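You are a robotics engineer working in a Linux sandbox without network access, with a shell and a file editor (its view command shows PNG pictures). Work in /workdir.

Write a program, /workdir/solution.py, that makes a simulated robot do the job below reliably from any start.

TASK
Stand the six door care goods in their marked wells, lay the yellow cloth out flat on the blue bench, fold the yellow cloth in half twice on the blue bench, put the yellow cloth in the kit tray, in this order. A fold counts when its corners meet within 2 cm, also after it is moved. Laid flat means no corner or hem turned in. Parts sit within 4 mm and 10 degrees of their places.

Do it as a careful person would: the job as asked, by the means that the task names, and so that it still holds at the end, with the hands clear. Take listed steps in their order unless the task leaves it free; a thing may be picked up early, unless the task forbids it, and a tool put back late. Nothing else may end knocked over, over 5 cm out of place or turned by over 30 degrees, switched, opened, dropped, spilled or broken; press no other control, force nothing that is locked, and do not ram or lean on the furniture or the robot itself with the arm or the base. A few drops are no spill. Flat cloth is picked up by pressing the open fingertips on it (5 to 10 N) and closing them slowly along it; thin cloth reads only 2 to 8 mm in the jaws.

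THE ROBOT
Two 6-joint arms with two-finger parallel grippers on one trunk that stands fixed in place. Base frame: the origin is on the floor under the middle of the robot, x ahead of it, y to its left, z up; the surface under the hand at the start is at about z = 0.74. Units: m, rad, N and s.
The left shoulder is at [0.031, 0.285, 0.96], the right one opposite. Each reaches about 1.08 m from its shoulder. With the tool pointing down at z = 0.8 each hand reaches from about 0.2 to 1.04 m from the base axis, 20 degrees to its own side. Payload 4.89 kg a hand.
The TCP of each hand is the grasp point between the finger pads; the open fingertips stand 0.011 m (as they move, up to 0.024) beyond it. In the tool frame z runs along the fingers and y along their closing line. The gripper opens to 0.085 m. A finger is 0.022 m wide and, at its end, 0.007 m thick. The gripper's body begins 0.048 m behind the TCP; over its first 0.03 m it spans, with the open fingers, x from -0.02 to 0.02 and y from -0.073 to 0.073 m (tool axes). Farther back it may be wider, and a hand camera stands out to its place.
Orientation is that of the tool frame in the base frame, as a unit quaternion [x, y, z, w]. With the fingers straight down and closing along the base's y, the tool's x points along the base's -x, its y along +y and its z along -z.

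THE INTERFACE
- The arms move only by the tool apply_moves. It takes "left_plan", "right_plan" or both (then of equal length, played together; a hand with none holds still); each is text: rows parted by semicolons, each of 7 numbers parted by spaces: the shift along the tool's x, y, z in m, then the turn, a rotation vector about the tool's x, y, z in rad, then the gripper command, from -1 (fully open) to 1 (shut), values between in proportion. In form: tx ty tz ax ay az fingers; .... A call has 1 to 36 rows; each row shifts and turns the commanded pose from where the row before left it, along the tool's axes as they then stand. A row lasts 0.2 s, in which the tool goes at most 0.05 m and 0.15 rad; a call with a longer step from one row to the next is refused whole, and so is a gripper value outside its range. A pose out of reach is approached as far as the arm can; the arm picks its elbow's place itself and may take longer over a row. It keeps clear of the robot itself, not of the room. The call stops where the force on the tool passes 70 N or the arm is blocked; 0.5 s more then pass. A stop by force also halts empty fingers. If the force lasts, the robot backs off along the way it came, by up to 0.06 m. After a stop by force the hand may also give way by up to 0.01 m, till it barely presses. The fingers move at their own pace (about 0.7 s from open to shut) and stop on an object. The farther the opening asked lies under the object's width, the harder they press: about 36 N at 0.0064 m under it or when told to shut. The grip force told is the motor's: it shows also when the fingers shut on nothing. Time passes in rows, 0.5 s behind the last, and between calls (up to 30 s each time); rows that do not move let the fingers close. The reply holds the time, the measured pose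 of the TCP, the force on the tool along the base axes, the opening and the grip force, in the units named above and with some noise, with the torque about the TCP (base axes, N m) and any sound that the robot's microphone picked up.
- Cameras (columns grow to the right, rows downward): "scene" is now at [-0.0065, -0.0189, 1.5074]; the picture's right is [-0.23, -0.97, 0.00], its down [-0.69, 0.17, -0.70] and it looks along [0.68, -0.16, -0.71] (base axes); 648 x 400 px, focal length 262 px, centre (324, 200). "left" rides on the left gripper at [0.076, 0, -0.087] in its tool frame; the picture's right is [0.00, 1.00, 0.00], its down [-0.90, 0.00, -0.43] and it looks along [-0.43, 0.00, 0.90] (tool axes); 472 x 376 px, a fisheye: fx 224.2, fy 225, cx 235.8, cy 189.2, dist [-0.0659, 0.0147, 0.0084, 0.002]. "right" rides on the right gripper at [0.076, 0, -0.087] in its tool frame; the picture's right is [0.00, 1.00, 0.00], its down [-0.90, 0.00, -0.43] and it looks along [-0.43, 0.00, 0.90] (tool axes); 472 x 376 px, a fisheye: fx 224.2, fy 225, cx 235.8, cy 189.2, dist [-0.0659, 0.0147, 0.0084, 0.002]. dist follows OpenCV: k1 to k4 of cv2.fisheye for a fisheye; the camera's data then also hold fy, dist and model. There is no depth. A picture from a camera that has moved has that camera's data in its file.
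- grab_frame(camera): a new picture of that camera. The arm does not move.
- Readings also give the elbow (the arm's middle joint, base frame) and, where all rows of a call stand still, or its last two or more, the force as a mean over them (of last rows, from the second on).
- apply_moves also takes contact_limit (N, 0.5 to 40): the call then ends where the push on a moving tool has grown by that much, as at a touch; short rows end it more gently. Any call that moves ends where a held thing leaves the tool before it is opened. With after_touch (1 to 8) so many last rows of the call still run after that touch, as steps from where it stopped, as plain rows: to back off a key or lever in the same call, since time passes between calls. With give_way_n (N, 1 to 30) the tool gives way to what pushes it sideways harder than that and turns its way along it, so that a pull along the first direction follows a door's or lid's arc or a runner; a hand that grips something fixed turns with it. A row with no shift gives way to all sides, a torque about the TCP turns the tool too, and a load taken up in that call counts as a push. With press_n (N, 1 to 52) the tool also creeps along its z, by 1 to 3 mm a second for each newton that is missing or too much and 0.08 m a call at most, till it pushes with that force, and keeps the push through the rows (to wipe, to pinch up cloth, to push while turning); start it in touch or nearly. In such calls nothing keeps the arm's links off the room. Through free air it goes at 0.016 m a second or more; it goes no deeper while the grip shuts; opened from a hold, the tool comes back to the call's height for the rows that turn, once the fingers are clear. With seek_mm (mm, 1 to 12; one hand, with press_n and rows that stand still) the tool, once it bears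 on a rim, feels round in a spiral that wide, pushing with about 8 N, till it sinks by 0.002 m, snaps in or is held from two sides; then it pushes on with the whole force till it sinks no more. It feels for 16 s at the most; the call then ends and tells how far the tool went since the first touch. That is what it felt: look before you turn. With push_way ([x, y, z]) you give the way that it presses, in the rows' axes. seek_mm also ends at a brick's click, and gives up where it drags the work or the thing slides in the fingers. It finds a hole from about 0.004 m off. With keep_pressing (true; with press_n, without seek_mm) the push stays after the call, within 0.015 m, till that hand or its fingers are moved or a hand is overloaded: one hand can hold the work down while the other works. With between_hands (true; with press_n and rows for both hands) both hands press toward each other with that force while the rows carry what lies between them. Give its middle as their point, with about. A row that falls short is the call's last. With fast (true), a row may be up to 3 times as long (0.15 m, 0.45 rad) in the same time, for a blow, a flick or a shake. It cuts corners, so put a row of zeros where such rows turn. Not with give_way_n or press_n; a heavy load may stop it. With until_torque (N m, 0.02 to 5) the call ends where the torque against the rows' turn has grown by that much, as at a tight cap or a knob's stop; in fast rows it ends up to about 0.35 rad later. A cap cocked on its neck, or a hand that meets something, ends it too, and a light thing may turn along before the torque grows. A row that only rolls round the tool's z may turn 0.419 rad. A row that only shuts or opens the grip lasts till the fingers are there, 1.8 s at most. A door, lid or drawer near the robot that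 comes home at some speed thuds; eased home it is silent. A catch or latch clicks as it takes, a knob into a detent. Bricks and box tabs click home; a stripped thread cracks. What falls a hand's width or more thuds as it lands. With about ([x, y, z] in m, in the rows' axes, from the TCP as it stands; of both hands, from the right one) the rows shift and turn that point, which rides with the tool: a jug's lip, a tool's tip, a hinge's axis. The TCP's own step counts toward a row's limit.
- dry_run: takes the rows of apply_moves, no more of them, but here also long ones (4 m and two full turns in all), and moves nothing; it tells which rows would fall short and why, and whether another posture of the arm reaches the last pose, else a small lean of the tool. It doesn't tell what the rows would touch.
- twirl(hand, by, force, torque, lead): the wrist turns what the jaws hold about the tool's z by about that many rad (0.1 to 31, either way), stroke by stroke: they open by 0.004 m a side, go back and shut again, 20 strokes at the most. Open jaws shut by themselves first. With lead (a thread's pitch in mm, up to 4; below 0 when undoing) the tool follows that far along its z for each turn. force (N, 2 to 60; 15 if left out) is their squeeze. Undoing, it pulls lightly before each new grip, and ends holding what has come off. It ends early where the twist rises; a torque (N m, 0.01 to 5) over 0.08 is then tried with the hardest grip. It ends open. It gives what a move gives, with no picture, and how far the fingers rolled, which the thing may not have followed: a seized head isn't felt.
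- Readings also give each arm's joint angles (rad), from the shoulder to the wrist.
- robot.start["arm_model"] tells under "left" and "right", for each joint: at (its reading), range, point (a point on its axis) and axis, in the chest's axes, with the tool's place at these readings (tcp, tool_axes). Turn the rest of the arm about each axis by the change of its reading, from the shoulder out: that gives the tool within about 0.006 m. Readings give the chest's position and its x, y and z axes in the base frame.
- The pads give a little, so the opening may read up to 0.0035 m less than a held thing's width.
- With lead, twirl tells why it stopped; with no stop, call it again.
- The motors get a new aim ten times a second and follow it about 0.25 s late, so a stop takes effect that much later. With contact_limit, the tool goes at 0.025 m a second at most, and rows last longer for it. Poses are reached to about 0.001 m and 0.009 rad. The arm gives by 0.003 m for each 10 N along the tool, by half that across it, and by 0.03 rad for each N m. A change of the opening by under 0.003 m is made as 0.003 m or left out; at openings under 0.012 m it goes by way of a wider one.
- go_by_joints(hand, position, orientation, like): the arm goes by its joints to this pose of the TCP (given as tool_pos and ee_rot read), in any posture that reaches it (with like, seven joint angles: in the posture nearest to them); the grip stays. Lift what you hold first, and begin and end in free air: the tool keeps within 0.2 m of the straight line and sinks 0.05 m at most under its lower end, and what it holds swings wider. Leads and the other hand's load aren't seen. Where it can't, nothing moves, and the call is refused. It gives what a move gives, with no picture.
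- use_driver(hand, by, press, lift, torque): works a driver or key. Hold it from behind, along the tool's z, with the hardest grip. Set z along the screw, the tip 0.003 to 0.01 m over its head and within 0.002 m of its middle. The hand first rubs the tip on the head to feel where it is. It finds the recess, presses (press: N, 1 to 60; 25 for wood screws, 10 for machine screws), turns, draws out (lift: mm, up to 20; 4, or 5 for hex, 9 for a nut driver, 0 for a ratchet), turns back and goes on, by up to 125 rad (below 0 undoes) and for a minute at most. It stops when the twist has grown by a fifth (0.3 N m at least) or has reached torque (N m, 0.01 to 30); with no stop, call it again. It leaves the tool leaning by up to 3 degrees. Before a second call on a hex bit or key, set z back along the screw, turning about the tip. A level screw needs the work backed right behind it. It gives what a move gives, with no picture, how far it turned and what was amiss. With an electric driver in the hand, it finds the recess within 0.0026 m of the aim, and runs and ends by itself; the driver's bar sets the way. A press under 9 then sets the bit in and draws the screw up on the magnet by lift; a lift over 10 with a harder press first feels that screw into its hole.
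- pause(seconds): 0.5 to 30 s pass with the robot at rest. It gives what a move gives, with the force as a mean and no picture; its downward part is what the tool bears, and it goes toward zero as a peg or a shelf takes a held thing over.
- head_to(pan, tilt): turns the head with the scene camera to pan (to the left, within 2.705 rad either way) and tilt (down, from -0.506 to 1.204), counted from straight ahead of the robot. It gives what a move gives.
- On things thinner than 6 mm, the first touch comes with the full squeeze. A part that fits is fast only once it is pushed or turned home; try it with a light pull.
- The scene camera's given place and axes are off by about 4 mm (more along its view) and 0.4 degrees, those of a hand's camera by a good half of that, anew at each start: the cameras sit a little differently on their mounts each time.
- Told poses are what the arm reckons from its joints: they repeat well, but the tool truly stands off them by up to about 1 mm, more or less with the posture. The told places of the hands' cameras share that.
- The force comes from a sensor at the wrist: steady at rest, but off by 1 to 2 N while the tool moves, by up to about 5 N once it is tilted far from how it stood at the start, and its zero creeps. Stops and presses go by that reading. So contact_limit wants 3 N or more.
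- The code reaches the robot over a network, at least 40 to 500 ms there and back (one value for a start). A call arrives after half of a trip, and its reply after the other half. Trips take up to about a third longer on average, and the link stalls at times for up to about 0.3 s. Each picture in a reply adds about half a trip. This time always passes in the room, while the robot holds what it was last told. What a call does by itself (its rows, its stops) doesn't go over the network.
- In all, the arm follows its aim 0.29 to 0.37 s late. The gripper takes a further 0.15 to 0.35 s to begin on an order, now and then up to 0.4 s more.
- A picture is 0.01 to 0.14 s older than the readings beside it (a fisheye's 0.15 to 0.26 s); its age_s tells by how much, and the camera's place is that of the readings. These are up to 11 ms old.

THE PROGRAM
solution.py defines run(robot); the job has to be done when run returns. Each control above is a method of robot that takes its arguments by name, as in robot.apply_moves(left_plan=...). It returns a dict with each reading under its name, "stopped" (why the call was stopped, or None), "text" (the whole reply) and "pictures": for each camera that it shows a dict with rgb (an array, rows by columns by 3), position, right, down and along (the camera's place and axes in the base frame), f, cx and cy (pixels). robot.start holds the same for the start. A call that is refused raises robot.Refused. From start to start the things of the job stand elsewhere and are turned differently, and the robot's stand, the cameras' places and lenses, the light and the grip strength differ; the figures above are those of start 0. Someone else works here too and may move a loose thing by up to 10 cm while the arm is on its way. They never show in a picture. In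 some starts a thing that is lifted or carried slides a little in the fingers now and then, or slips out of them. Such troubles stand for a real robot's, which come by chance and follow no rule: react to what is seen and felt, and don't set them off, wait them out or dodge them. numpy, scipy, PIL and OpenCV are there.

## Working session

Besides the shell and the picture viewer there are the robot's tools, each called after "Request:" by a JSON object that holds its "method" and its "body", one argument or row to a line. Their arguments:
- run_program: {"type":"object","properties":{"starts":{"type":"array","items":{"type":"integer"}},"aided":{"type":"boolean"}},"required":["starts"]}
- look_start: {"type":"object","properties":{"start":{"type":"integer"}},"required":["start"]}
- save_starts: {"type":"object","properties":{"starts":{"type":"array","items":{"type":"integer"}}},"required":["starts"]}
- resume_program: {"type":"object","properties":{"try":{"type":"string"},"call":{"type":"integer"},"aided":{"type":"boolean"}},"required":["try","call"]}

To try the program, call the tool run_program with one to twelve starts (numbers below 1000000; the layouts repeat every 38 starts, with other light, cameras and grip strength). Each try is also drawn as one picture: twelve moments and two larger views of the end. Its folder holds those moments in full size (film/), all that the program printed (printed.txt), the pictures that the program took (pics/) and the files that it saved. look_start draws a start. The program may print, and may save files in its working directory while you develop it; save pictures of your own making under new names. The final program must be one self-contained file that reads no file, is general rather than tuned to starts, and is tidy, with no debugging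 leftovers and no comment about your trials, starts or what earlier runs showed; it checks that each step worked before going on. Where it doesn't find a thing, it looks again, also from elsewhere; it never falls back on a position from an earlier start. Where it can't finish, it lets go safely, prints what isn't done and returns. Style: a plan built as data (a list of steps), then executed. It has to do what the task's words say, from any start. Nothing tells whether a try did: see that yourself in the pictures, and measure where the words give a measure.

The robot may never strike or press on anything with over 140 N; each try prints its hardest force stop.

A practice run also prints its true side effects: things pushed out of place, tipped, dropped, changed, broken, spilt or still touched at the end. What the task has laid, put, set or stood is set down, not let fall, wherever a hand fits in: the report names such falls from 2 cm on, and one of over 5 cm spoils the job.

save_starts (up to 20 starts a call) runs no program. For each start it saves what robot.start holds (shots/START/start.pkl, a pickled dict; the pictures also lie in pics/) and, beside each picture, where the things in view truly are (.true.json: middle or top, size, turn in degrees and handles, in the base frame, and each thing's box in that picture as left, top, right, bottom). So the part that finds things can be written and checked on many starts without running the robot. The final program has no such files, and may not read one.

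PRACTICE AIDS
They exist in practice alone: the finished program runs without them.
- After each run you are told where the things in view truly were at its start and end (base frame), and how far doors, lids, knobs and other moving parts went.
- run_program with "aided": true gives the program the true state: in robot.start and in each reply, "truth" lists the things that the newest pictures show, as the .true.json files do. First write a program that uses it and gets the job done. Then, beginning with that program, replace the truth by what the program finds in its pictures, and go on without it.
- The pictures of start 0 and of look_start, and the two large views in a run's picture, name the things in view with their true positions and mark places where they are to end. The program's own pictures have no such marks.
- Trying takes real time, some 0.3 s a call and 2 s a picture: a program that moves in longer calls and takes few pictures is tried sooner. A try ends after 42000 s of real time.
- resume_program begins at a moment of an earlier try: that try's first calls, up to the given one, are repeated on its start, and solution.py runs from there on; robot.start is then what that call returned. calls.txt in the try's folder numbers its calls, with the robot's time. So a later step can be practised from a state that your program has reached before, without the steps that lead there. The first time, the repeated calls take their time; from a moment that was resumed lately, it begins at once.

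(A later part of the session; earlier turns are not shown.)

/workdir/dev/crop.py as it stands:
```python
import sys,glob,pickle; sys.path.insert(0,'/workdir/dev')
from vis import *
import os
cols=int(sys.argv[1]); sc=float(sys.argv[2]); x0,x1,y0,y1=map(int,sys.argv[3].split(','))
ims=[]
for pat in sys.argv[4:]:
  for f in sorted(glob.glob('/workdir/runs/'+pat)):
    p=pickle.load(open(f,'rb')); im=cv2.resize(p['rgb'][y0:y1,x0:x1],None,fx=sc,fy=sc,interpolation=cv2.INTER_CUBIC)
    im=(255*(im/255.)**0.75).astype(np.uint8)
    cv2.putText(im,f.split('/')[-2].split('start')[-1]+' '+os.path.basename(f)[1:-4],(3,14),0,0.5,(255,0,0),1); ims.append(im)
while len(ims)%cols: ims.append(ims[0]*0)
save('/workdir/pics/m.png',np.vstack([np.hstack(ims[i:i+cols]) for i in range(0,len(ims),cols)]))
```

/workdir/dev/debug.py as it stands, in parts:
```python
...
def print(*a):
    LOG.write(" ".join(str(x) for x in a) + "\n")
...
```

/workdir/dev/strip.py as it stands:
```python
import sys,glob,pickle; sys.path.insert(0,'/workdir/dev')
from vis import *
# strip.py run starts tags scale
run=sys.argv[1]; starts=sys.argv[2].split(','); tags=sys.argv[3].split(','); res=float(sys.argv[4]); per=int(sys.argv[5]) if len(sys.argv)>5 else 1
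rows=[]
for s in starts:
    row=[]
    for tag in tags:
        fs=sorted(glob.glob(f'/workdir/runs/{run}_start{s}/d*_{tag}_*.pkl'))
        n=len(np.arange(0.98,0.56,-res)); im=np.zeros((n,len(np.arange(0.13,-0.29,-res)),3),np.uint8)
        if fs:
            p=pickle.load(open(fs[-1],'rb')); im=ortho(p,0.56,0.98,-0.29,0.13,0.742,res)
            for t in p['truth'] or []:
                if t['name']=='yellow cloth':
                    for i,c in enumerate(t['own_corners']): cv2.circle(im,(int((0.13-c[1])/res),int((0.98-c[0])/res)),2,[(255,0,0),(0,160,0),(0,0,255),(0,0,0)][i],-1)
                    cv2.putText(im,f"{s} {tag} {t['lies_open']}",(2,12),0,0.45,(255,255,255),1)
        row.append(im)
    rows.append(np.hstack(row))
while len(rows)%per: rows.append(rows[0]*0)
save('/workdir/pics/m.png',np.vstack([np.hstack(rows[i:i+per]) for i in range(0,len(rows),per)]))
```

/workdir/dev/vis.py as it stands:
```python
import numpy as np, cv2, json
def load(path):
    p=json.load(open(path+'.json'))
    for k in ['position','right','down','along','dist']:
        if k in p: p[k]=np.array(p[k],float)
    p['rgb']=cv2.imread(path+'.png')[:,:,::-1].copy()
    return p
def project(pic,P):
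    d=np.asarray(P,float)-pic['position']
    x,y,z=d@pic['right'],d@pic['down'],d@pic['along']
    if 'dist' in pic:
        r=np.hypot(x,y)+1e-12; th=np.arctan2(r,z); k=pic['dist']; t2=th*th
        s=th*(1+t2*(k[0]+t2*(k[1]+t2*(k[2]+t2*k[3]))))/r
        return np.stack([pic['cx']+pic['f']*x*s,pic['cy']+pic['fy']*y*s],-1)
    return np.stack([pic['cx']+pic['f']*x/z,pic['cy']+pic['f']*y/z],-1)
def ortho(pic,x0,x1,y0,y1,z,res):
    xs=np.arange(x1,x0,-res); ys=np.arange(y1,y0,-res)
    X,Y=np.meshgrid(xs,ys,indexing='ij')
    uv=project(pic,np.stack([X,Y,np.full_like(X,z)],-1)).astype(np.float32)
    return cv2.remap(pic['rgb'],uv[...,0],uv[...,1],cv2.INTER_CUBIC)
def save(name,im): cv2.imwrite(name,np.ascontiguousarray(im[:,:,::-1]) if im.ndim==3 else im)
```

```bash
cd /workdir && for s in 21 34 13; do echo "-- $s"; sed -n '/== gf1/,$p' runs/018_start$s/log.txt | grep -E "^(CLOTH|BELOW|OUTLINE)" | uniq | cut -c1-200; done; python dev/crop.py 4 0.85 0,472,0,376 '018_start21/d*_gf[12]_*t.pkl' '018_start34/d*_gf[12]_*t.pkl' '018_start27/d*_gf[12]_*t.pkl'
```

```text
-- 21
CLOTH gdrag [[0.581, 0.056, 0.729], [0.576, -0.226, 0.74], [0.874, -0.23, 0.741], [0.868, 0.063, 0.741]] 0.746 0.98
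CLOTH gbit [[0.578, 0.055, 0.754], [0.582, -0.23, 0.753], [0.874, -0.23, 0.741], [0.868, 0.063, 0.741]] 0.754 0.98
CLOTH gf1 [[0.614, 0.049, 0.806], [0.618, -0.235, 0.804], [0.573, -0.242, 0.727], [0.573, 0.054, 0.733]] 0.806 0.56
BELOW [0.568  0.0536] [ 0.5686 -0.2424]
CLOTH fold1 [[0.572, 0.048, 0.729], [0.576, -0.24, 0.731], [0.572, -0.241, 0.718], [0.574, 0.054, 0.728]] 0.753 0.5
OUTLINE area 0.496 len [0.1437 0.294  0.1406 0.2982] blunt [0.0099 0.0021 0.0011 0.0057] waves [0.0017 0.0008 0.002  0.0011] corners [[0.569, 0.057], [0.713, 0.053], [0.71, -0.241], [0.569, -0.241]]
CLOTH gbit [[0.57, 0.046, 0.758], [0.574, -0.239, 0.757], [0.591, -0.238, 0.748], [0.571, 0.052, 0.757]] 0.761 0.51
CLOTH fold1t [[0.582, -0.125, 0.741], [0.869, -0.12, 0.742], [0.871, -0.133, 0.741], [0.579, -0.128, 0.739]] 0.755 0.51
OUTLINE area 0.521 len [0.2958 0.1506 0.2921 0.1486] blunt [0.0037 0.0027 0.0015 0.0036] waves [0.0024 0.0046 0.002  0.002 ] corners [[0.576, 0.018], [0.872, 0.02], [0.868, -0.131], [0.576, -0.131]]
CLOTH gbit [[0.584, -0.125, 0.75], [0.869, -0.12, 0.742], [0.871, -0.133, 0.741], [0.581, -0.128, 0.751]] 0.755 0.51
CLOTH gf2 [[0.654, -0.158, 0.8], [0.597, -0.147, 0.744], [0.604, -0.176, 0.742], [0.649, -0.162, 0.802]] 0.803 0.29
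BELOW [ 0.5975 -0.0197] [ 0.6061 -0.1749]
CLOTH fold2 [[0.617, -0.165, 0.743], [0.597, -0.147, 0.741], [0.604, -0.177, 0.741], [0.61, -0.168, 0.742]] 0.764 0.27
OUTLINE area 0.283 len [0.1499 0.1532 0.1574 0.1588] blunt [0.0009 0.002  0.0049 0.0071] waves [0.0032 0.0041 0.001  0.0064] corners [[0.597, -0.018], [0.747, -0.014], [0.753, -0.167], [0.595, -0.177]
CLOTH fold2p [[0.603, -0.165, 0.743], [0.584, -0.147, 0.741], [0.591, -0.177, 0.741], [0.596, -0.169, 0.742]] 0.764 0.27
OUTLINE area 0.285 len [0.1502 0.1542 0.1592 0.1591] blunt [0.0002 0.0025 0.0056 0.0091] waves [0.0031 0.0043 0.001  0.0056] corners [[0.583, -0.018], [0.733, -0.013], [0.739, -0.167], [0.58, -0.177]]
CLOTH fold2p [[0.597, -0.166, 0.743], [0.577, -0.148, 0.741], [0.584, -0.178, 0.741], [0.59, -0.17, 0.742]] 0.765 0.27
OUTLINE area 0.284 len [0.1502 0.1541 0.1579 0.1587] blunt [0.0015 0.0028 0.0056 0.0074] waves [0.003  0.0044 0.001  0.0065] corners [[0.574, -0.019], [0.724, -0.012], [0.732, -0.166], [0.575, -0.178]
CLOTH gfail [[0.597, -0.166, 0.747], [0.578, -0.147, 0.747], [0.589, -0.177, 0.751], [0.591, -0.169, 0.749]] 0.765 0.27
-- 34
CLOTH gdrag [[0.579, 0.052, 0.727], [0.576, -0.23, 0.745], [0.871, -0.234, 0.741], [0.865, 0.058, 0.741]] 0.749 0.98
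CLOTH gbit [[0.575, 0.054, 0.756], [0.581, -0.23, 0.754], [0.871, -0.234, 0.741], [0.865, 0.058, 0.741]] 0.756 0.98
CLOTH gf1 [[0.612, 0.047, 0.807], [0.617, -0.235, 0.804], [0.574, -0.244, 0.727], [0.573, 0.052, 0.732]] 0.807 0.5
BELOW [0.5658 0.0542] [ 0.5693 -0.2422]
CLOTH fold1 [[0.572, 0.045, 0.723], [0.572, -0.24, 0.74], [0.572, -0.245, 0.728], [0.574, 0.05, 0.725]] 0.75 0.5
OUTLINE area 0.51 len [0.1444 0.299  0.1457 0.299 ] blunt [0.0105 0.0033 0.0024 0.0046] waves [0.001  0.0016 0.001  0.0021] corners [[0.571, 0.055], [0.716, 0.055], [0.716, -0.244], [0.571, -0.244]]
CLOTH gbit [[0.567, 0.046, 0.76], [0.575, -0.239, 0.756], [0.57, -0.243, 0.757], [0.572, 0.049, 0.757]] 0.76 0.52
CLOTH fold1t [[0.58, -0.13, 0.741], [0.869, -0.122, 0.743], [0.876, -0.13, 0.741], [0.58, -0.131, 0.74]] 0.752 0.52
OUTLINE area 0.527 len [0.3001 0.1481 0.2973 0.1503] blunt [0.0038 0.0012 0.0012 0.0029] waves [0.002  0.0026 0.0014 0.0017] corners [[0.579, 0.02], [0.879, 0.02], [0.877, -0.128], [0.579, -0.13]]
CLOTH gbit [[0.582, -0.13, 0.752], [0.869, -0.122, 0.743], [0.876, -0.13, 0.741], [0.582, -0.13, 0.751]] 0.755 0.51
CLOTH gf2 [[0.622, -0.165, 0.802], [0.573, -0.163, 0.74], [0.571, -0.168, 0.741], [0.621, -0.165, 0.802]] 0.805 0.26
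BELOW [ 0.6015 -0.0179] [ 0.5703 -0.1644]
CLOTH fold2 [[0.579, -0.168, 0.741], [0.567, -0.157, 0.723], [0.563, -0.161, 0.724], [0.578, -0.167, 0.739]] 0.756 0.27
OUTLINE area 0.28 len [0.1555 0.1487 0.1555 0.1543] blunt [0.0028 0.0003 0.0025 0.0062] waves [0.0049 0.0006 0.005  0.001 ] corners [[0.578, -0.013], [0.732, -0.033], [0.719, -0.181], [0.564, -0.167]]
CLOTH gbit [[0.576, -0.168, 0.753], [0.581, -0.145, 0.749], [0.558, -0.157, 0.76], [0.575, -0.166, 0.753]] 0.76 0.27
CLOTH end [[0.7, -0.411, 0.75], [0.681, -0.389, 0.746], [0.67, -0.394, 0.76], [0.698, -0.409, 0.749]] 0.766 0.29
OUTLINE area 0.274 len [0.158  0.1457 0.1559 0.1495] blunt [0.0006 0.0018 0.0018 0.0106] waves [0.0055 0.0014 0.0102 0.0021] corners [[0.697, -0.258], [0.852, -0.288], [0.824, -0.431], [0.67, -0.405]]
-- 13
CLOTH gdrag [[0.576, 0.067, 0.73], [0.576, -0.215, 0.74], [0.872, -0.221, 0.741], [0.864, 0.071, 0.741]] 0.747 0.98
CLOTH gbit [[0.576, 0.066, 0.756], [0.581, -0.218, 0.754], [0.872, -0.221, 0.741], [0.864, 0.071, 0.741]] 0.756 0.98
CLOTH gf1 [[0.612, 0.052, 0.806], [0.618, -0.232, 0.805], [0.573, -0.239, 0.731], [0.575, 0.055, 0.736]] 0.806 0.49
BELOW [0.5731 0.0564] [ 0.5973 -0.2364]
CLOTH fold1 [[0.573, 0.05, 0.736], [0.592, -0.234, 0.746], [0.572, -0.239, 0.733], [0.572, 0.055, 0.732]] 0.756 0.5
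OUTLINE area 0.521 len [0.1443 0.2938 0.1548 0.2955] blunt [0.0088 0.001  0.0029 0.0024] waves [0.0039 0.002  0.0018 0.0011] corners [[0.572, 0.058], [0.716, 0.058], [0.727, -0.236], [0.572, -0.237]]
CLOTH gbit [[0.575, 0.05, 0.756], [0.594, -0.233, 0.751], [0.573, -0.238, 0.757], [0.573, 0.055, 0.756]] 0.757 0.51
CLOTH fold1t [[0.579, -0.121, 0.743], [0.73, 0.113, 0.741], [0.872, -0.121, 0.742], [0.578, -0.125, 0.739]] 0.765 0.59
OUTLINE area 0.59 len [0.6779 0.5874 0.1985 0.1045] blunt [0.0006 0.4259 0.0002 0.0016] waves [0.0524 0.0599 0.001  0.003 ] corners [[0.572, -0.02], [1.156, 0.325], [0.777, -0.124], [0.579, -0.124]]
CLOTH gbit [[0.582, -0.122, 0.753], [0.73, 0.113, 0.741], [0.872, -0.121, 0.742], [0.581, -0.125, 0.753]] 0.765 0.59
CLOTH gf2 [[0.622, -0.14, 0.803], [0.576, -0.108, 0.734], [0.577, -0.143, 0.728], [0.62, -0.143, 0.804]] 0.809 0.3
BELOW [0.5839 0.0111] [ 0.5964 -0.1426]
CLOTH fold2 [[0.593, -0.111, 0.745], [0.578, -0.113, 0.733], [0.581, -0.149, 0.734], [0.593, -0.116, 0.743]] 0.76 0.29
OUTLINE area 0.294 len [0.1584 0.1556 0.1553 0.1613] blunt [0.0028 0.0018 0.0082 0.0025] waves [0.0055 0.005  0.0016 0.0011] corners [[0.568, 0.012], [0.726, 0.024], [0.735, -0.132], [0.581, -0.149]]
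CLOTH gbit [[0.594, -0.111, 0.75], [0.577, -0.113, 0.736], [0.581, -0.148, 0.754], [0.594, -0.117, 0.75]] 0.76 0.28
CLOTH end [[0.759, -0.285, 0.788], [0.75, -0.283, 0.747], [0.686, -0.406, 0.747], [0.801, -0.317, 0.777]] 0.788 0.29
OUTLINE area 0.279 len [0.1555 0.1589 0.1473 0.1502] blunt [0.0008 0.0025 0.0041 0.0016] waves [0.0038 0.0022 0.0012 0.0028] corners [[0.681, -0.256], [0.835, -0.237], [0.843, -0.395], [0.696, -0.406]
```

View /workdir/pics/m.png

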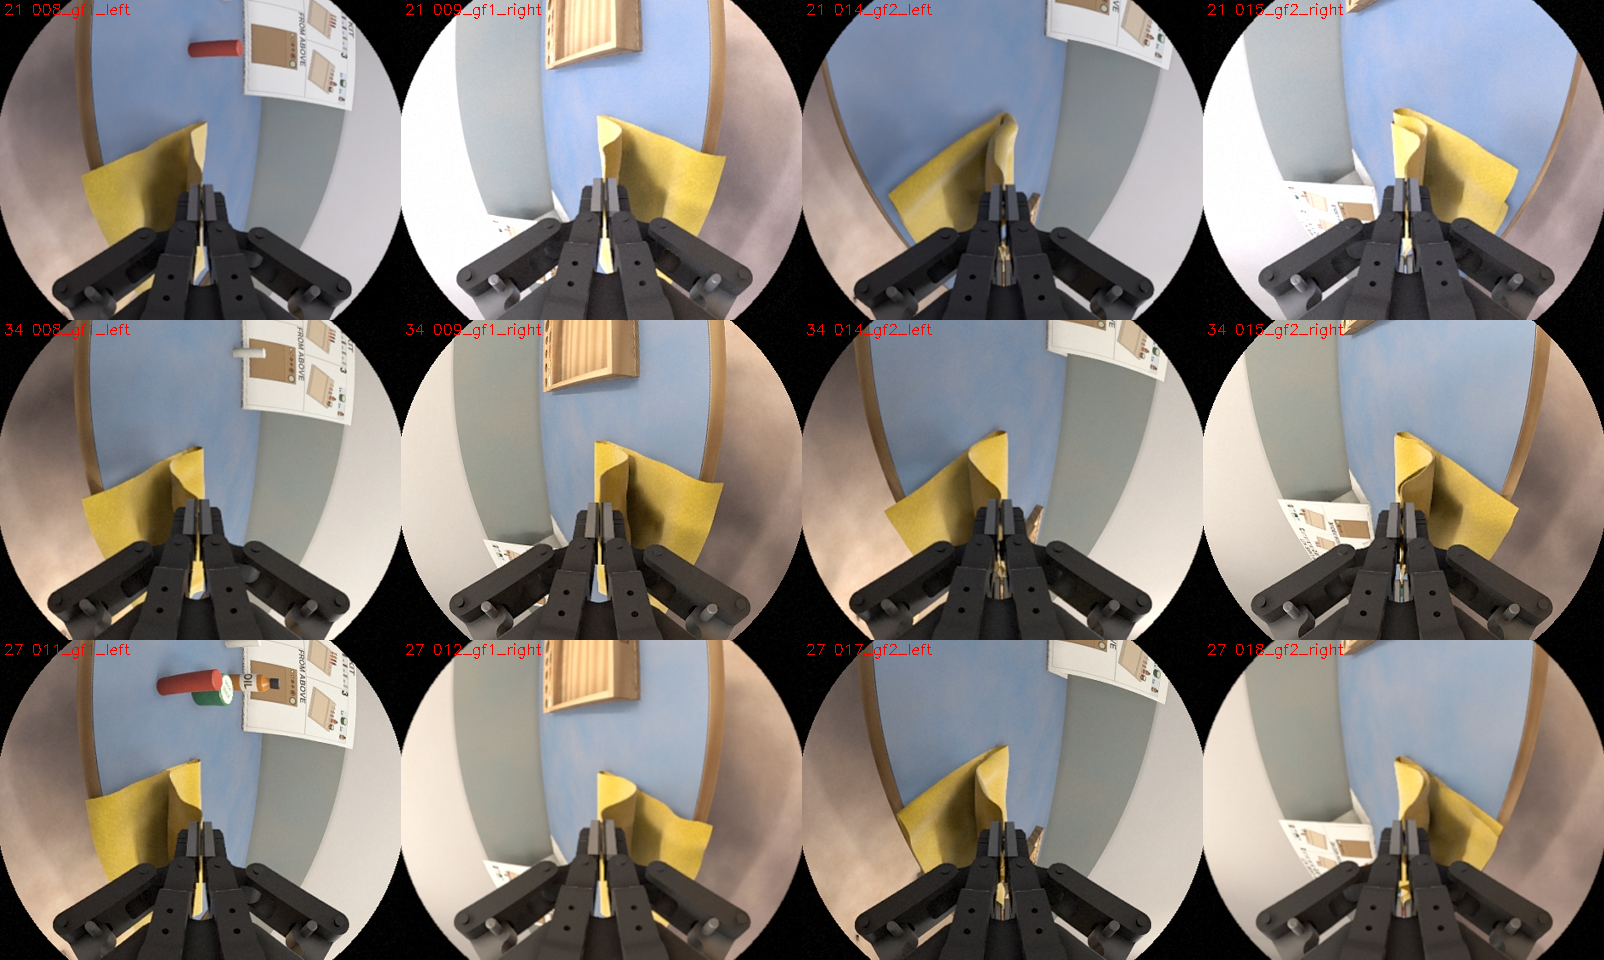

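```bash
cd /workdir && cat > /tmp/cmp.py <<'E'
import re,glob,numpy as np
np.set_printoptions(precision=1,suppress=True,linewidth=200)
for d in sorted(glob.glob('runs/018_start*'),key=lambda d:int(d.split('start')[-1])):
    L=open(d+'/log.txt').read().split('\n')
    if '== gf1' not in L: continue
    i=L.index('== gf1')
    T=np.array(eval(re.search(r'(\[\[.*\]\])',L[i-2])[1])); M=np.array(eval(re.search(r'corners (\[\[.*\]\])',L[i-1])[1]))
    o=[np.argmin(np.linalg.norm(T[:,:2]-m,axis=1)) for m in M]
    g=lambda t:np.array(eval(re.search(r'(\[\[.*\]\])',next(l for l in L[i:] if l.startswith('CLOTH '+t)))[1]))[o]
    D,B,F=g('gdrag'),g('gbit'),g('gf1')
    print(d.split('start')[-1],'meas-true x',(M-T[o,:2])[:,0]*1e3,'z',(T[o,2]-.741)*1e3,'len L,R',np.array([T[o[1],0]-T[o[0],0],T[o[2],0]-T[o[3],0]])*1e3,'far after',D[1:3,0]*1e3,'bit',B[[0,3],0]*1e3,'low',(F[1:3,0]*1e3),(F[1:3,2]-.741)*1e3)
E
python /tmp/cmp.py
```

```text
2 meas-true x [-1.  2.  1. -3.] z [2. 1. 0. 2.] len L,R [293. 293.] far after [872. 875.] bit [582. 583.] low [571. 576.] [-13. -23.]
4 meas-true x [ 3.  6.  3. -4.] z [0. 1. 0. 9.] len L,R [291. 292.] far after [867. 873.] bit [581. 582.] low [573. 574.] [-11. -13.]
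5 meas-true x [ 3. -3. -2. -3.] z [0. 0. 0. 6.] len L,R [296. 292.] far after [870. 874.] bit [579. 581.] low [570. 577.] [-13. -14.]
8 meas-true x [-1.  1. -1. -3.] z [1. 0. 0. 5.] len L,R [293. 293.] far after [872. 873.] bit [581. 584.] low [573. 573.] [-12. -15.]
13 meas-true x [ 0.  1. -2. -3.] z [0. 0. 0. 6.] len L,R [291. 291.] far after [864. 872.] bit [576. 581.] low [575. 573.] [ -5. -10.]
21 meas-true x [-1. -3. -5. -4.] z [0. 0. 0. 2.] len L,R [293. 297.] far after [868. 874.] bit [578. 582.] low [573. 573.] [ -8. -14.]
27 meas-true x [-1.  1. -1.  0.] z [0. 4. 4. 2.] len L,R [292. 296.] far after [865. 872.] bit [576. 580.] low [580. 576.] [-14. -12.]
34 meas-true x [-2.  1.  0. -7.] z [0. 0. 1. 7.] len L,R [291. 291.] far after [865. 871.] bit [575. 581.] low [573. 574.] [ -9. -14.]
36 meas-true x [ 4.  4.  1. -2.] z [0. 0. 3. 0.] len L,R [294. 294.] far after [868. 868.] bit [576. 576.] low [573. 575.] [ -8. -15.]
```

```bash
cd /workdir && sed -n '1,62p' runs/018_start36/log.txt | cut -c1-260; python dev/strip.py 018 36 heap,r1,r2,r3 0.0011 1
```

```text
VARIANT 11 0.602
  t=5.3 r [ 0.6637 -0.3301  0.777 ] e0.2 w=0.0303 g=0.0 F=[-0.5, -0.2, 0.5]   (6s)
  t=7.5 r [ 0.6637 -0.3301  0.7771] e0.1 w=0.0068 g=24.8 F=[-1.5, -0.1, 0.7]   (5s)
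  t=10.5 r [ 0.6633 -0.4292  0.777 ] e0.8 w=0.0071 g=24.7 F=[-0.8, 1.9, 1.1]   (8s)
  t=12.6 r [ 0.6633 -0.4292  0.777 ] e0.0 w=0.0296 g=0.0 F=[-0.6, 0.0, 0.4]   (5s)
  t=14.4 r [ 0.6632 -0.4301  0.8703] e0.4 w=0.0296 g=0.0 F=[-0.2, -0.9, -0.5]   (4s)
== heap
  t=17.9 l [0.6005 0.1804 0.9598] e0.7 w=0.0500 g=0.0 F=[-0.5, 0.0, 0.7] r [ 0.7601 -0.0892  1.0292] e1.1 w=0.0853 g=0.0 F=[0.2, -0.6, -0.7]   (8s)
CLOTH heap [[0.805, 0.032, 0.741], [0.779, -0.057, 0.75], [0.972, -0.076, 0.741], [0.909, 0.049, 0.742]] 0.786 0.29
OUTLINE area 0.287 len [0.028  0.2433 0.3409 0.1657] blunt [0.0028 0.0018 0.1059 0.0385] waves [0.0218 0.0108 0.0218 0.0637] corners [[0.909, 0.038], [0.936, 0.03], [1.049, -0.185], [0.753, -0.017]]
== g0
  t=21.4 l [0.8272 0.0627 0.889 ] e1.4 w=0.0439 g=0.0 F=[-0.4, 0.0, -0.1] r [ 0.807  -0.0589  0.8899] e0.6 w=0.0449 g=0.1 F=[-0.2, -0.3, -0.1]   (6s)
  t=23.2 l [0.8288 0.0626 0.7693] e0.6 w=0.0439 g=0.1 F=[-0.3, -0.5, 0.7] r [ 0.807  -0.0583  0.7688] e0.8 w=0.0449 g=0.0 F=[0.1, 0.1, 0.1]   (6s)
  t=25.1 l [0.8288 0.0601 0.7637] e6.1 w=0.0449 g=1.3 F=[-2.2, 2.1, 9.2] r [ 0.8076 -0.0564  0.7642] e5.0 w=0.0452 g=1.5 F=[-1.4, -4.6, 7.8] {'press_n': 7}  (13s)
  t=28.3 l [0.8278 0.0604 0.7662] e2.7 w=0.0105 g=0.0 F=[-1.1, -0.4, 0.9] r [ 0.8069 -0.056   0.7665] e2.4 w=0.0105 g=1.3 F=[-0.7, -0.3, 3.4] {'press_n': 7} {'stopped': 'stopped in row 3 (left hand): the held thing left the tool; the commanded pose is now the 
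TROUBLE stopped in row 3 (left hand): the held thing left the tool; the commanded pose is now the measured one
  t=30.4 l [0.8279 0.0603 0.7663] e0.2 w=0.0303 g=0.0 F=[-0.4, -0.3, 0.0] r [ 0.8066 -0.056   0.766 ] e0.6 w=0.0303 g=0.1 F=[0.2, -0.1, 0.4]   (17s)
  t=32.3 l [0.8313 0.0777 0.8131] e0.4 w=0.0303 g=0.1 F=[-0.2, -0.7, -0.9] r [ 0.8039 -0.0734  0.813 ] e0.7 w=0.0303 g=0.0 F=[-0.3, 0.5, -0.6]   (15s)
  t=34.5 l [0.8313 0.0777 0.8131] e0.0 w=0.0405 g=0.0 F=[-0.5, -0.5, -0.9] r [ 0.8039 -0.0733  0.813 ] e0.1 w=0.0405 g=0.1 F=[-0.3, 0.4, -0.3]   (4s)
  t=36.1 l [0.8311 0.0775 0.8624] e0.8 w=0.0405 g=0.1 F=[0.3, -0.2, -1.3] r [ 0.8038 -0.0731  0.863 ] e0.2 w=0.0405 g=0.0 F=[-0.4, 0.4, -0.4]   (4s)
== r1
  t=38.8 l [0.6002 0.1793 0.9606] e0.9 w=0.0490 g=0.1 F=[0.1, 0.3, 0.6] r [ 0.7592 -0.0908  1.0298] e1.1 w=0.0853 g=0.0 F=[-0.1, -0.1, 0.2]   (7s)
CLOTH r1 [[0.805, 0.033, 0.741], [0.79, -0.067, 0.744], [0.972, -0.076, 0.741], [0.909, 0.049, 0.742]] 0.785 0.29
OUTLINE area 0.303 len [0.1857 0.2608 0.2827 0.1525] blunt [0.0486 0.0018 0.1182 0.0045] waves [0.0227 0.0121 0.0195 0.0976] corners [[0.761, 0.093], [0.938, 0.036], [1.06, -0.194], [0.818, -0.049]]
== g1
  t=42.4 l [0.8308 0.0653 0.8901] e1.1 w=0.0459 g=0.1 F=[-0.2, 0.2, -0.4] r [ 0.8123 -0.0664  0.8897] e0.4 w=0.0452 g=0.1 F=[0.5, -0.3, 0.3]   (9s)
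  t=44.2 l [0.8319 0.0671 0.7698] e1.2 w=0.0459 g=0.0 F=[0.0, -0.8, 0.1] r [ 0.8122 -0.0665  0.7689] e0.7 w=0.0452 g=0.1 F=[-0.2, -0.6, -0.2]   (9s)
  t=46.9 l [0.8309 0.0637 0.7637] e7.1 w=0.0452 g=1.0 F=[-2.1, 2.1, 9.2] r [ 0.8125 -0.0639  0.7647] e4.9 w=0.0456 g=1.4 F=[-0.9, -0.8, 7.3] {'press_n': 7}  (20s)
  t=55.3 l [0.831  0.0647 0.7657] e2.2 w=0.0000 g=20.3 F=[-1.3, -0.6, 6.8] r [ 0.8123 -0.0641  0.7673] e2.6 w=0.0027 g=9.2 F=[-0.6, -0.2, 7.5] {'press_n': 7}  (85s)
  t=57.4 r [ 0.812  -0.0642  0.7668] e0.6 w=0.0075 g=0.0 F=[0.0, 0.1, 0.3]   (20s)
  t=59.4 r [ 0.8125 -0.0643  0.7674] e0.8 w=0.0020 g=17.3 F=[0.2, -0.3, 0.9]   (19s)
TROUBLE a hand has no cloth
  t=62.0 l [0.831  0.0647 0.7658] e0.1 w=0.0299 g=0.1 F=[-0.4, -0.6, 0.2] r [ 0.8126 -0.0643  0.7673] e0.1 w=0.0299 g=0.0 F=[0.2, -0.4, 0.1]   (22s)
  t=63.8 l [0.8334 0.0808 0.8093] e3.6 w=0.0299 g=0.1 F=[-0.2, -0.8, -0.4] r [ 0.81   -0.0808  0.8098] e4.5 w=0.0299 g=0.1 F=[0.1, 0.4, -0.8]   (11s)
  t=65.9 l [0.8334 0.0808 0.8092] e0.1 w=0.0401 g=0.1 F=[-0.2, -0.6, -0.7] r [ 0.81   -0.0807  0.8096] e0.2 w=0.0401 g=0.0 F=[0.3, 0.4, -0.7]   (4s)
  t=67.5 l [0.8334 0.081  0.8597] e0.5 w=0.0401 g=0.0 F=[0.3, -0.1, -0.4] r [ 0.8094 -0.0815  0.8599] e1.0 w=0.0401 g=0.0 F=[-0.1, -0.2, -0.2]   (3s)
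== r2
  t=70.2 l [0.6    0.18   0.9595] e0.5 w=0.0500 g=0.0 F=[-0.3, -0.2, 0.1] r [ 0.7605 -0.0906  1.0298] e0.8 w=0.0853 g=0.1 F=[-0.6, -0.4, 0.1]   (6s)
CLOTH r2 [[0.804, 0.033, 0.741], [0.795, -0.054, 0.741], [0.972, -0.076, 0.741], [0.909, 0.049, 0.742]] 0.785 0.29
OUTLINE area 0.301 len [0.0519 0.2655 0.351  0.141 ] blunt [0.019  0.0012 0.1212 0.0258] waves [0.0218 0.0112 0.0207 0.0445] corners [[0.887, 0.052], [0.937, 0.037], [1.061, -0.198], [0.762, -0.013]]
== g2
  t=73.8 l [0.82   0.0597 0.8906] e1.1 w=0.0459 g=0.1 F=[-0.5, 0.1, -0.3] r [ 0.8184 -0.0551  0.8895] e0.8 w=0.0452 g=0.1 F=[0.1, 0.6, 0.0]   (7s)
  t=75.6 l [0.8206 0.0609 0.7693] e1.1 w=0.0459 g=0.0 F=[-0.4, 0.2, -0.1] r [ 0.8191 -0.0553  0.7698] e0.6 w=0.0452 g=0.0 F=[0.1, 0.3, 0.1]   (8s)
  t=78.2 l [0.8207 0.0578 0.7641] e6.1 w=0.0449 g=2.9 F=[-2.8, 2.4, 8.6] r [ 0.8196 -0.0524  0.7645] e6.1 w=0.0456 g=1.6 F=[0.1, -1.8, 8.0] {'press_n': 7}  (24s)
  t=81.9 l [0.8201 0.0577 0.7661] e2.1 w=0.0065 g=17.0 F=[-2.6, -0.2, 7.2] r [ 0.8199 -0.0529  0.7677] e3.3 w=0.0031 g=24.8 F=[-0.7, 0.4, 8.4] {'press_n': 7}  (40s)
  t=85.0 l [ 0.7207 -0.0357  1.0891] e3.5 w=0.0065 g=17.0 F=[0.4, 0.5, -0.7] r [ 0.7199 -0.1427  1.0887] e4.1 w=0.0027 g=24.7 F=[0.4, -0.2, -0.5]   (38s)
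  t=89.1 l [0.7196 0.0369 1.0904] e67.4 w=0.0065 g=16.3 F=[-1.1, -1.7, -0.3] r [ 0.72   -0.2151  1.0901] e69.2 w=0.0027 g=24.4 F=[-0.2, 1.1, -0.3] {'contact_limit': 3} {'stopped': "stopped in row 3 (left hand): the force on the tool changed by as much as was a
  t=94.1 l [0.8675 0.0231 0.7841] e2.1 w=0.0061 g=16.0 F=[0.0, 0.0, 0.8] r [ 0.8651 -0.2022  0.7836] e3.0 w=0.0027 g=24.7 F=[0.0, -0.1, 0.0]   (53s)
  t=96.3 l [0.8675 0.0232 0.7841] e0.1 w=0.0303 g=0.1 F=[0.2, 0.1, 0.8] r [ 0.865  -0.2022  0.7836] e0.1 w=0.0299 g=0.0 F=[0.2, -0.6, -0.1]   (21s)
  t=98.2 l [0.8597 0.0233 0.8338] e0.4 w=0.0299 g=0.1 F=[0.1, 0.0, 0.9] r [ 0.8577 -0.2023  0.8332] e0.2 w=0.0299 g=0.0 F=[0.1, -0.4, -0.2]   (10s)
  t=100.2 l [0.8597 0.0234 0.8338] e0.1 w=0.0405 g=0.0 F=[0.1, -0.3, 0.9] r [ 0.8577 -0.2023  0.8332] e0.0 w=0.0401 g=0.0 F=[0.0, -0.1, -0.4]   (4s)
  t=101.8 l [0.8596 0.0233 0.8839] e0.2 w=0.0405 g=0.0 F=[-0.4, -0.4, 0.3] r [ 0.8579 -0.2022  0.8829] e0.4 w=0.0401 g=0.1 F=[-0.2, -0.7, -0.5]   (3s)
== r3
  t=104.6 l [0.5997 0.1797 0.9589] e1.2 w=0.0500 g=0.1 F=[0.1, -0.1, 0.4] r [ 0.7597 -0.0911  1.0299] e1.1 w=0.0853 g=0.1 F=[-0.8, -0.9, -0.4]   (5s)
CLOTH r3 [[0.845, -0.01, 0.741], [0.859, -0.207, 0.754], [0.735, -0.275, 0.741], [0.712, 0.017, 0.741]] 0.776 0.57
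OUTLINE area 0.597 len [0.2    0.3439 0.217  0.2049] blunt [0.0079 0.0189 0.0836 0.0007] waves [0.0014 0.0147 0.0626 0.0047] corners [[0.71, 0.02], [0.909, 0.026], [0.897, -0.318], [0.726, -0.185]]
== g3
  t=108.4 l [0.7495 0.0018 0.7941] e0.8 w=0.0000 g=20.2 F=[-0.5, 0.1, 0.9] r [ 0.7663 -0.2542  0.7947] e0.8 w=0.0000 g=18.6 F=[-0.5, -0.7, 0.5]   (6s)
  t=109.9 l [0.749  0.0007 0.766 ] e0.4 w=0.0000 g=20.5 F=[-0.6, -0.1, 1.0] r [ 0.767  -0.2542  0.7659] e0.4 w=0.0000 g=18.0 F=[-1.2, -0.8, 0.3]   (6s)
  t=111.5 l [0.7491 0.0007 0.7647] e1.3 w=0.0000 g=19.9 F=[-0.2, -0.3, 2.2] r [ 0.767  -0.2542  0.7653] e0.6 w=0.0000 g=18.5 F=[-2.0, -1.0, 4.8] {'press_n': 4}  (15s)
  t=115.3 l [0.6057 0.0221 0.7648] e0.4 w=0.0000 g=20.6 F=[0.3, -0.1, 3.5] r [ 0.6074 -0.2329  0.7649] e1.2 w=0.0000 g=18.2 F=[0.9, -0.8, 5.1] {'press_n': 4}  (41s)
  t=116.9 l [0.6059 0.0219 0.8128] e1.5 w=0.0000 g=20.4 F=[-0.4, -0.5, -0.3] r [ 0.6051 -0.2325  0.8125] e1.8 w=0.0000 g=18.7 F=[-0.6, -0.6, 0.1]   (9s)
```

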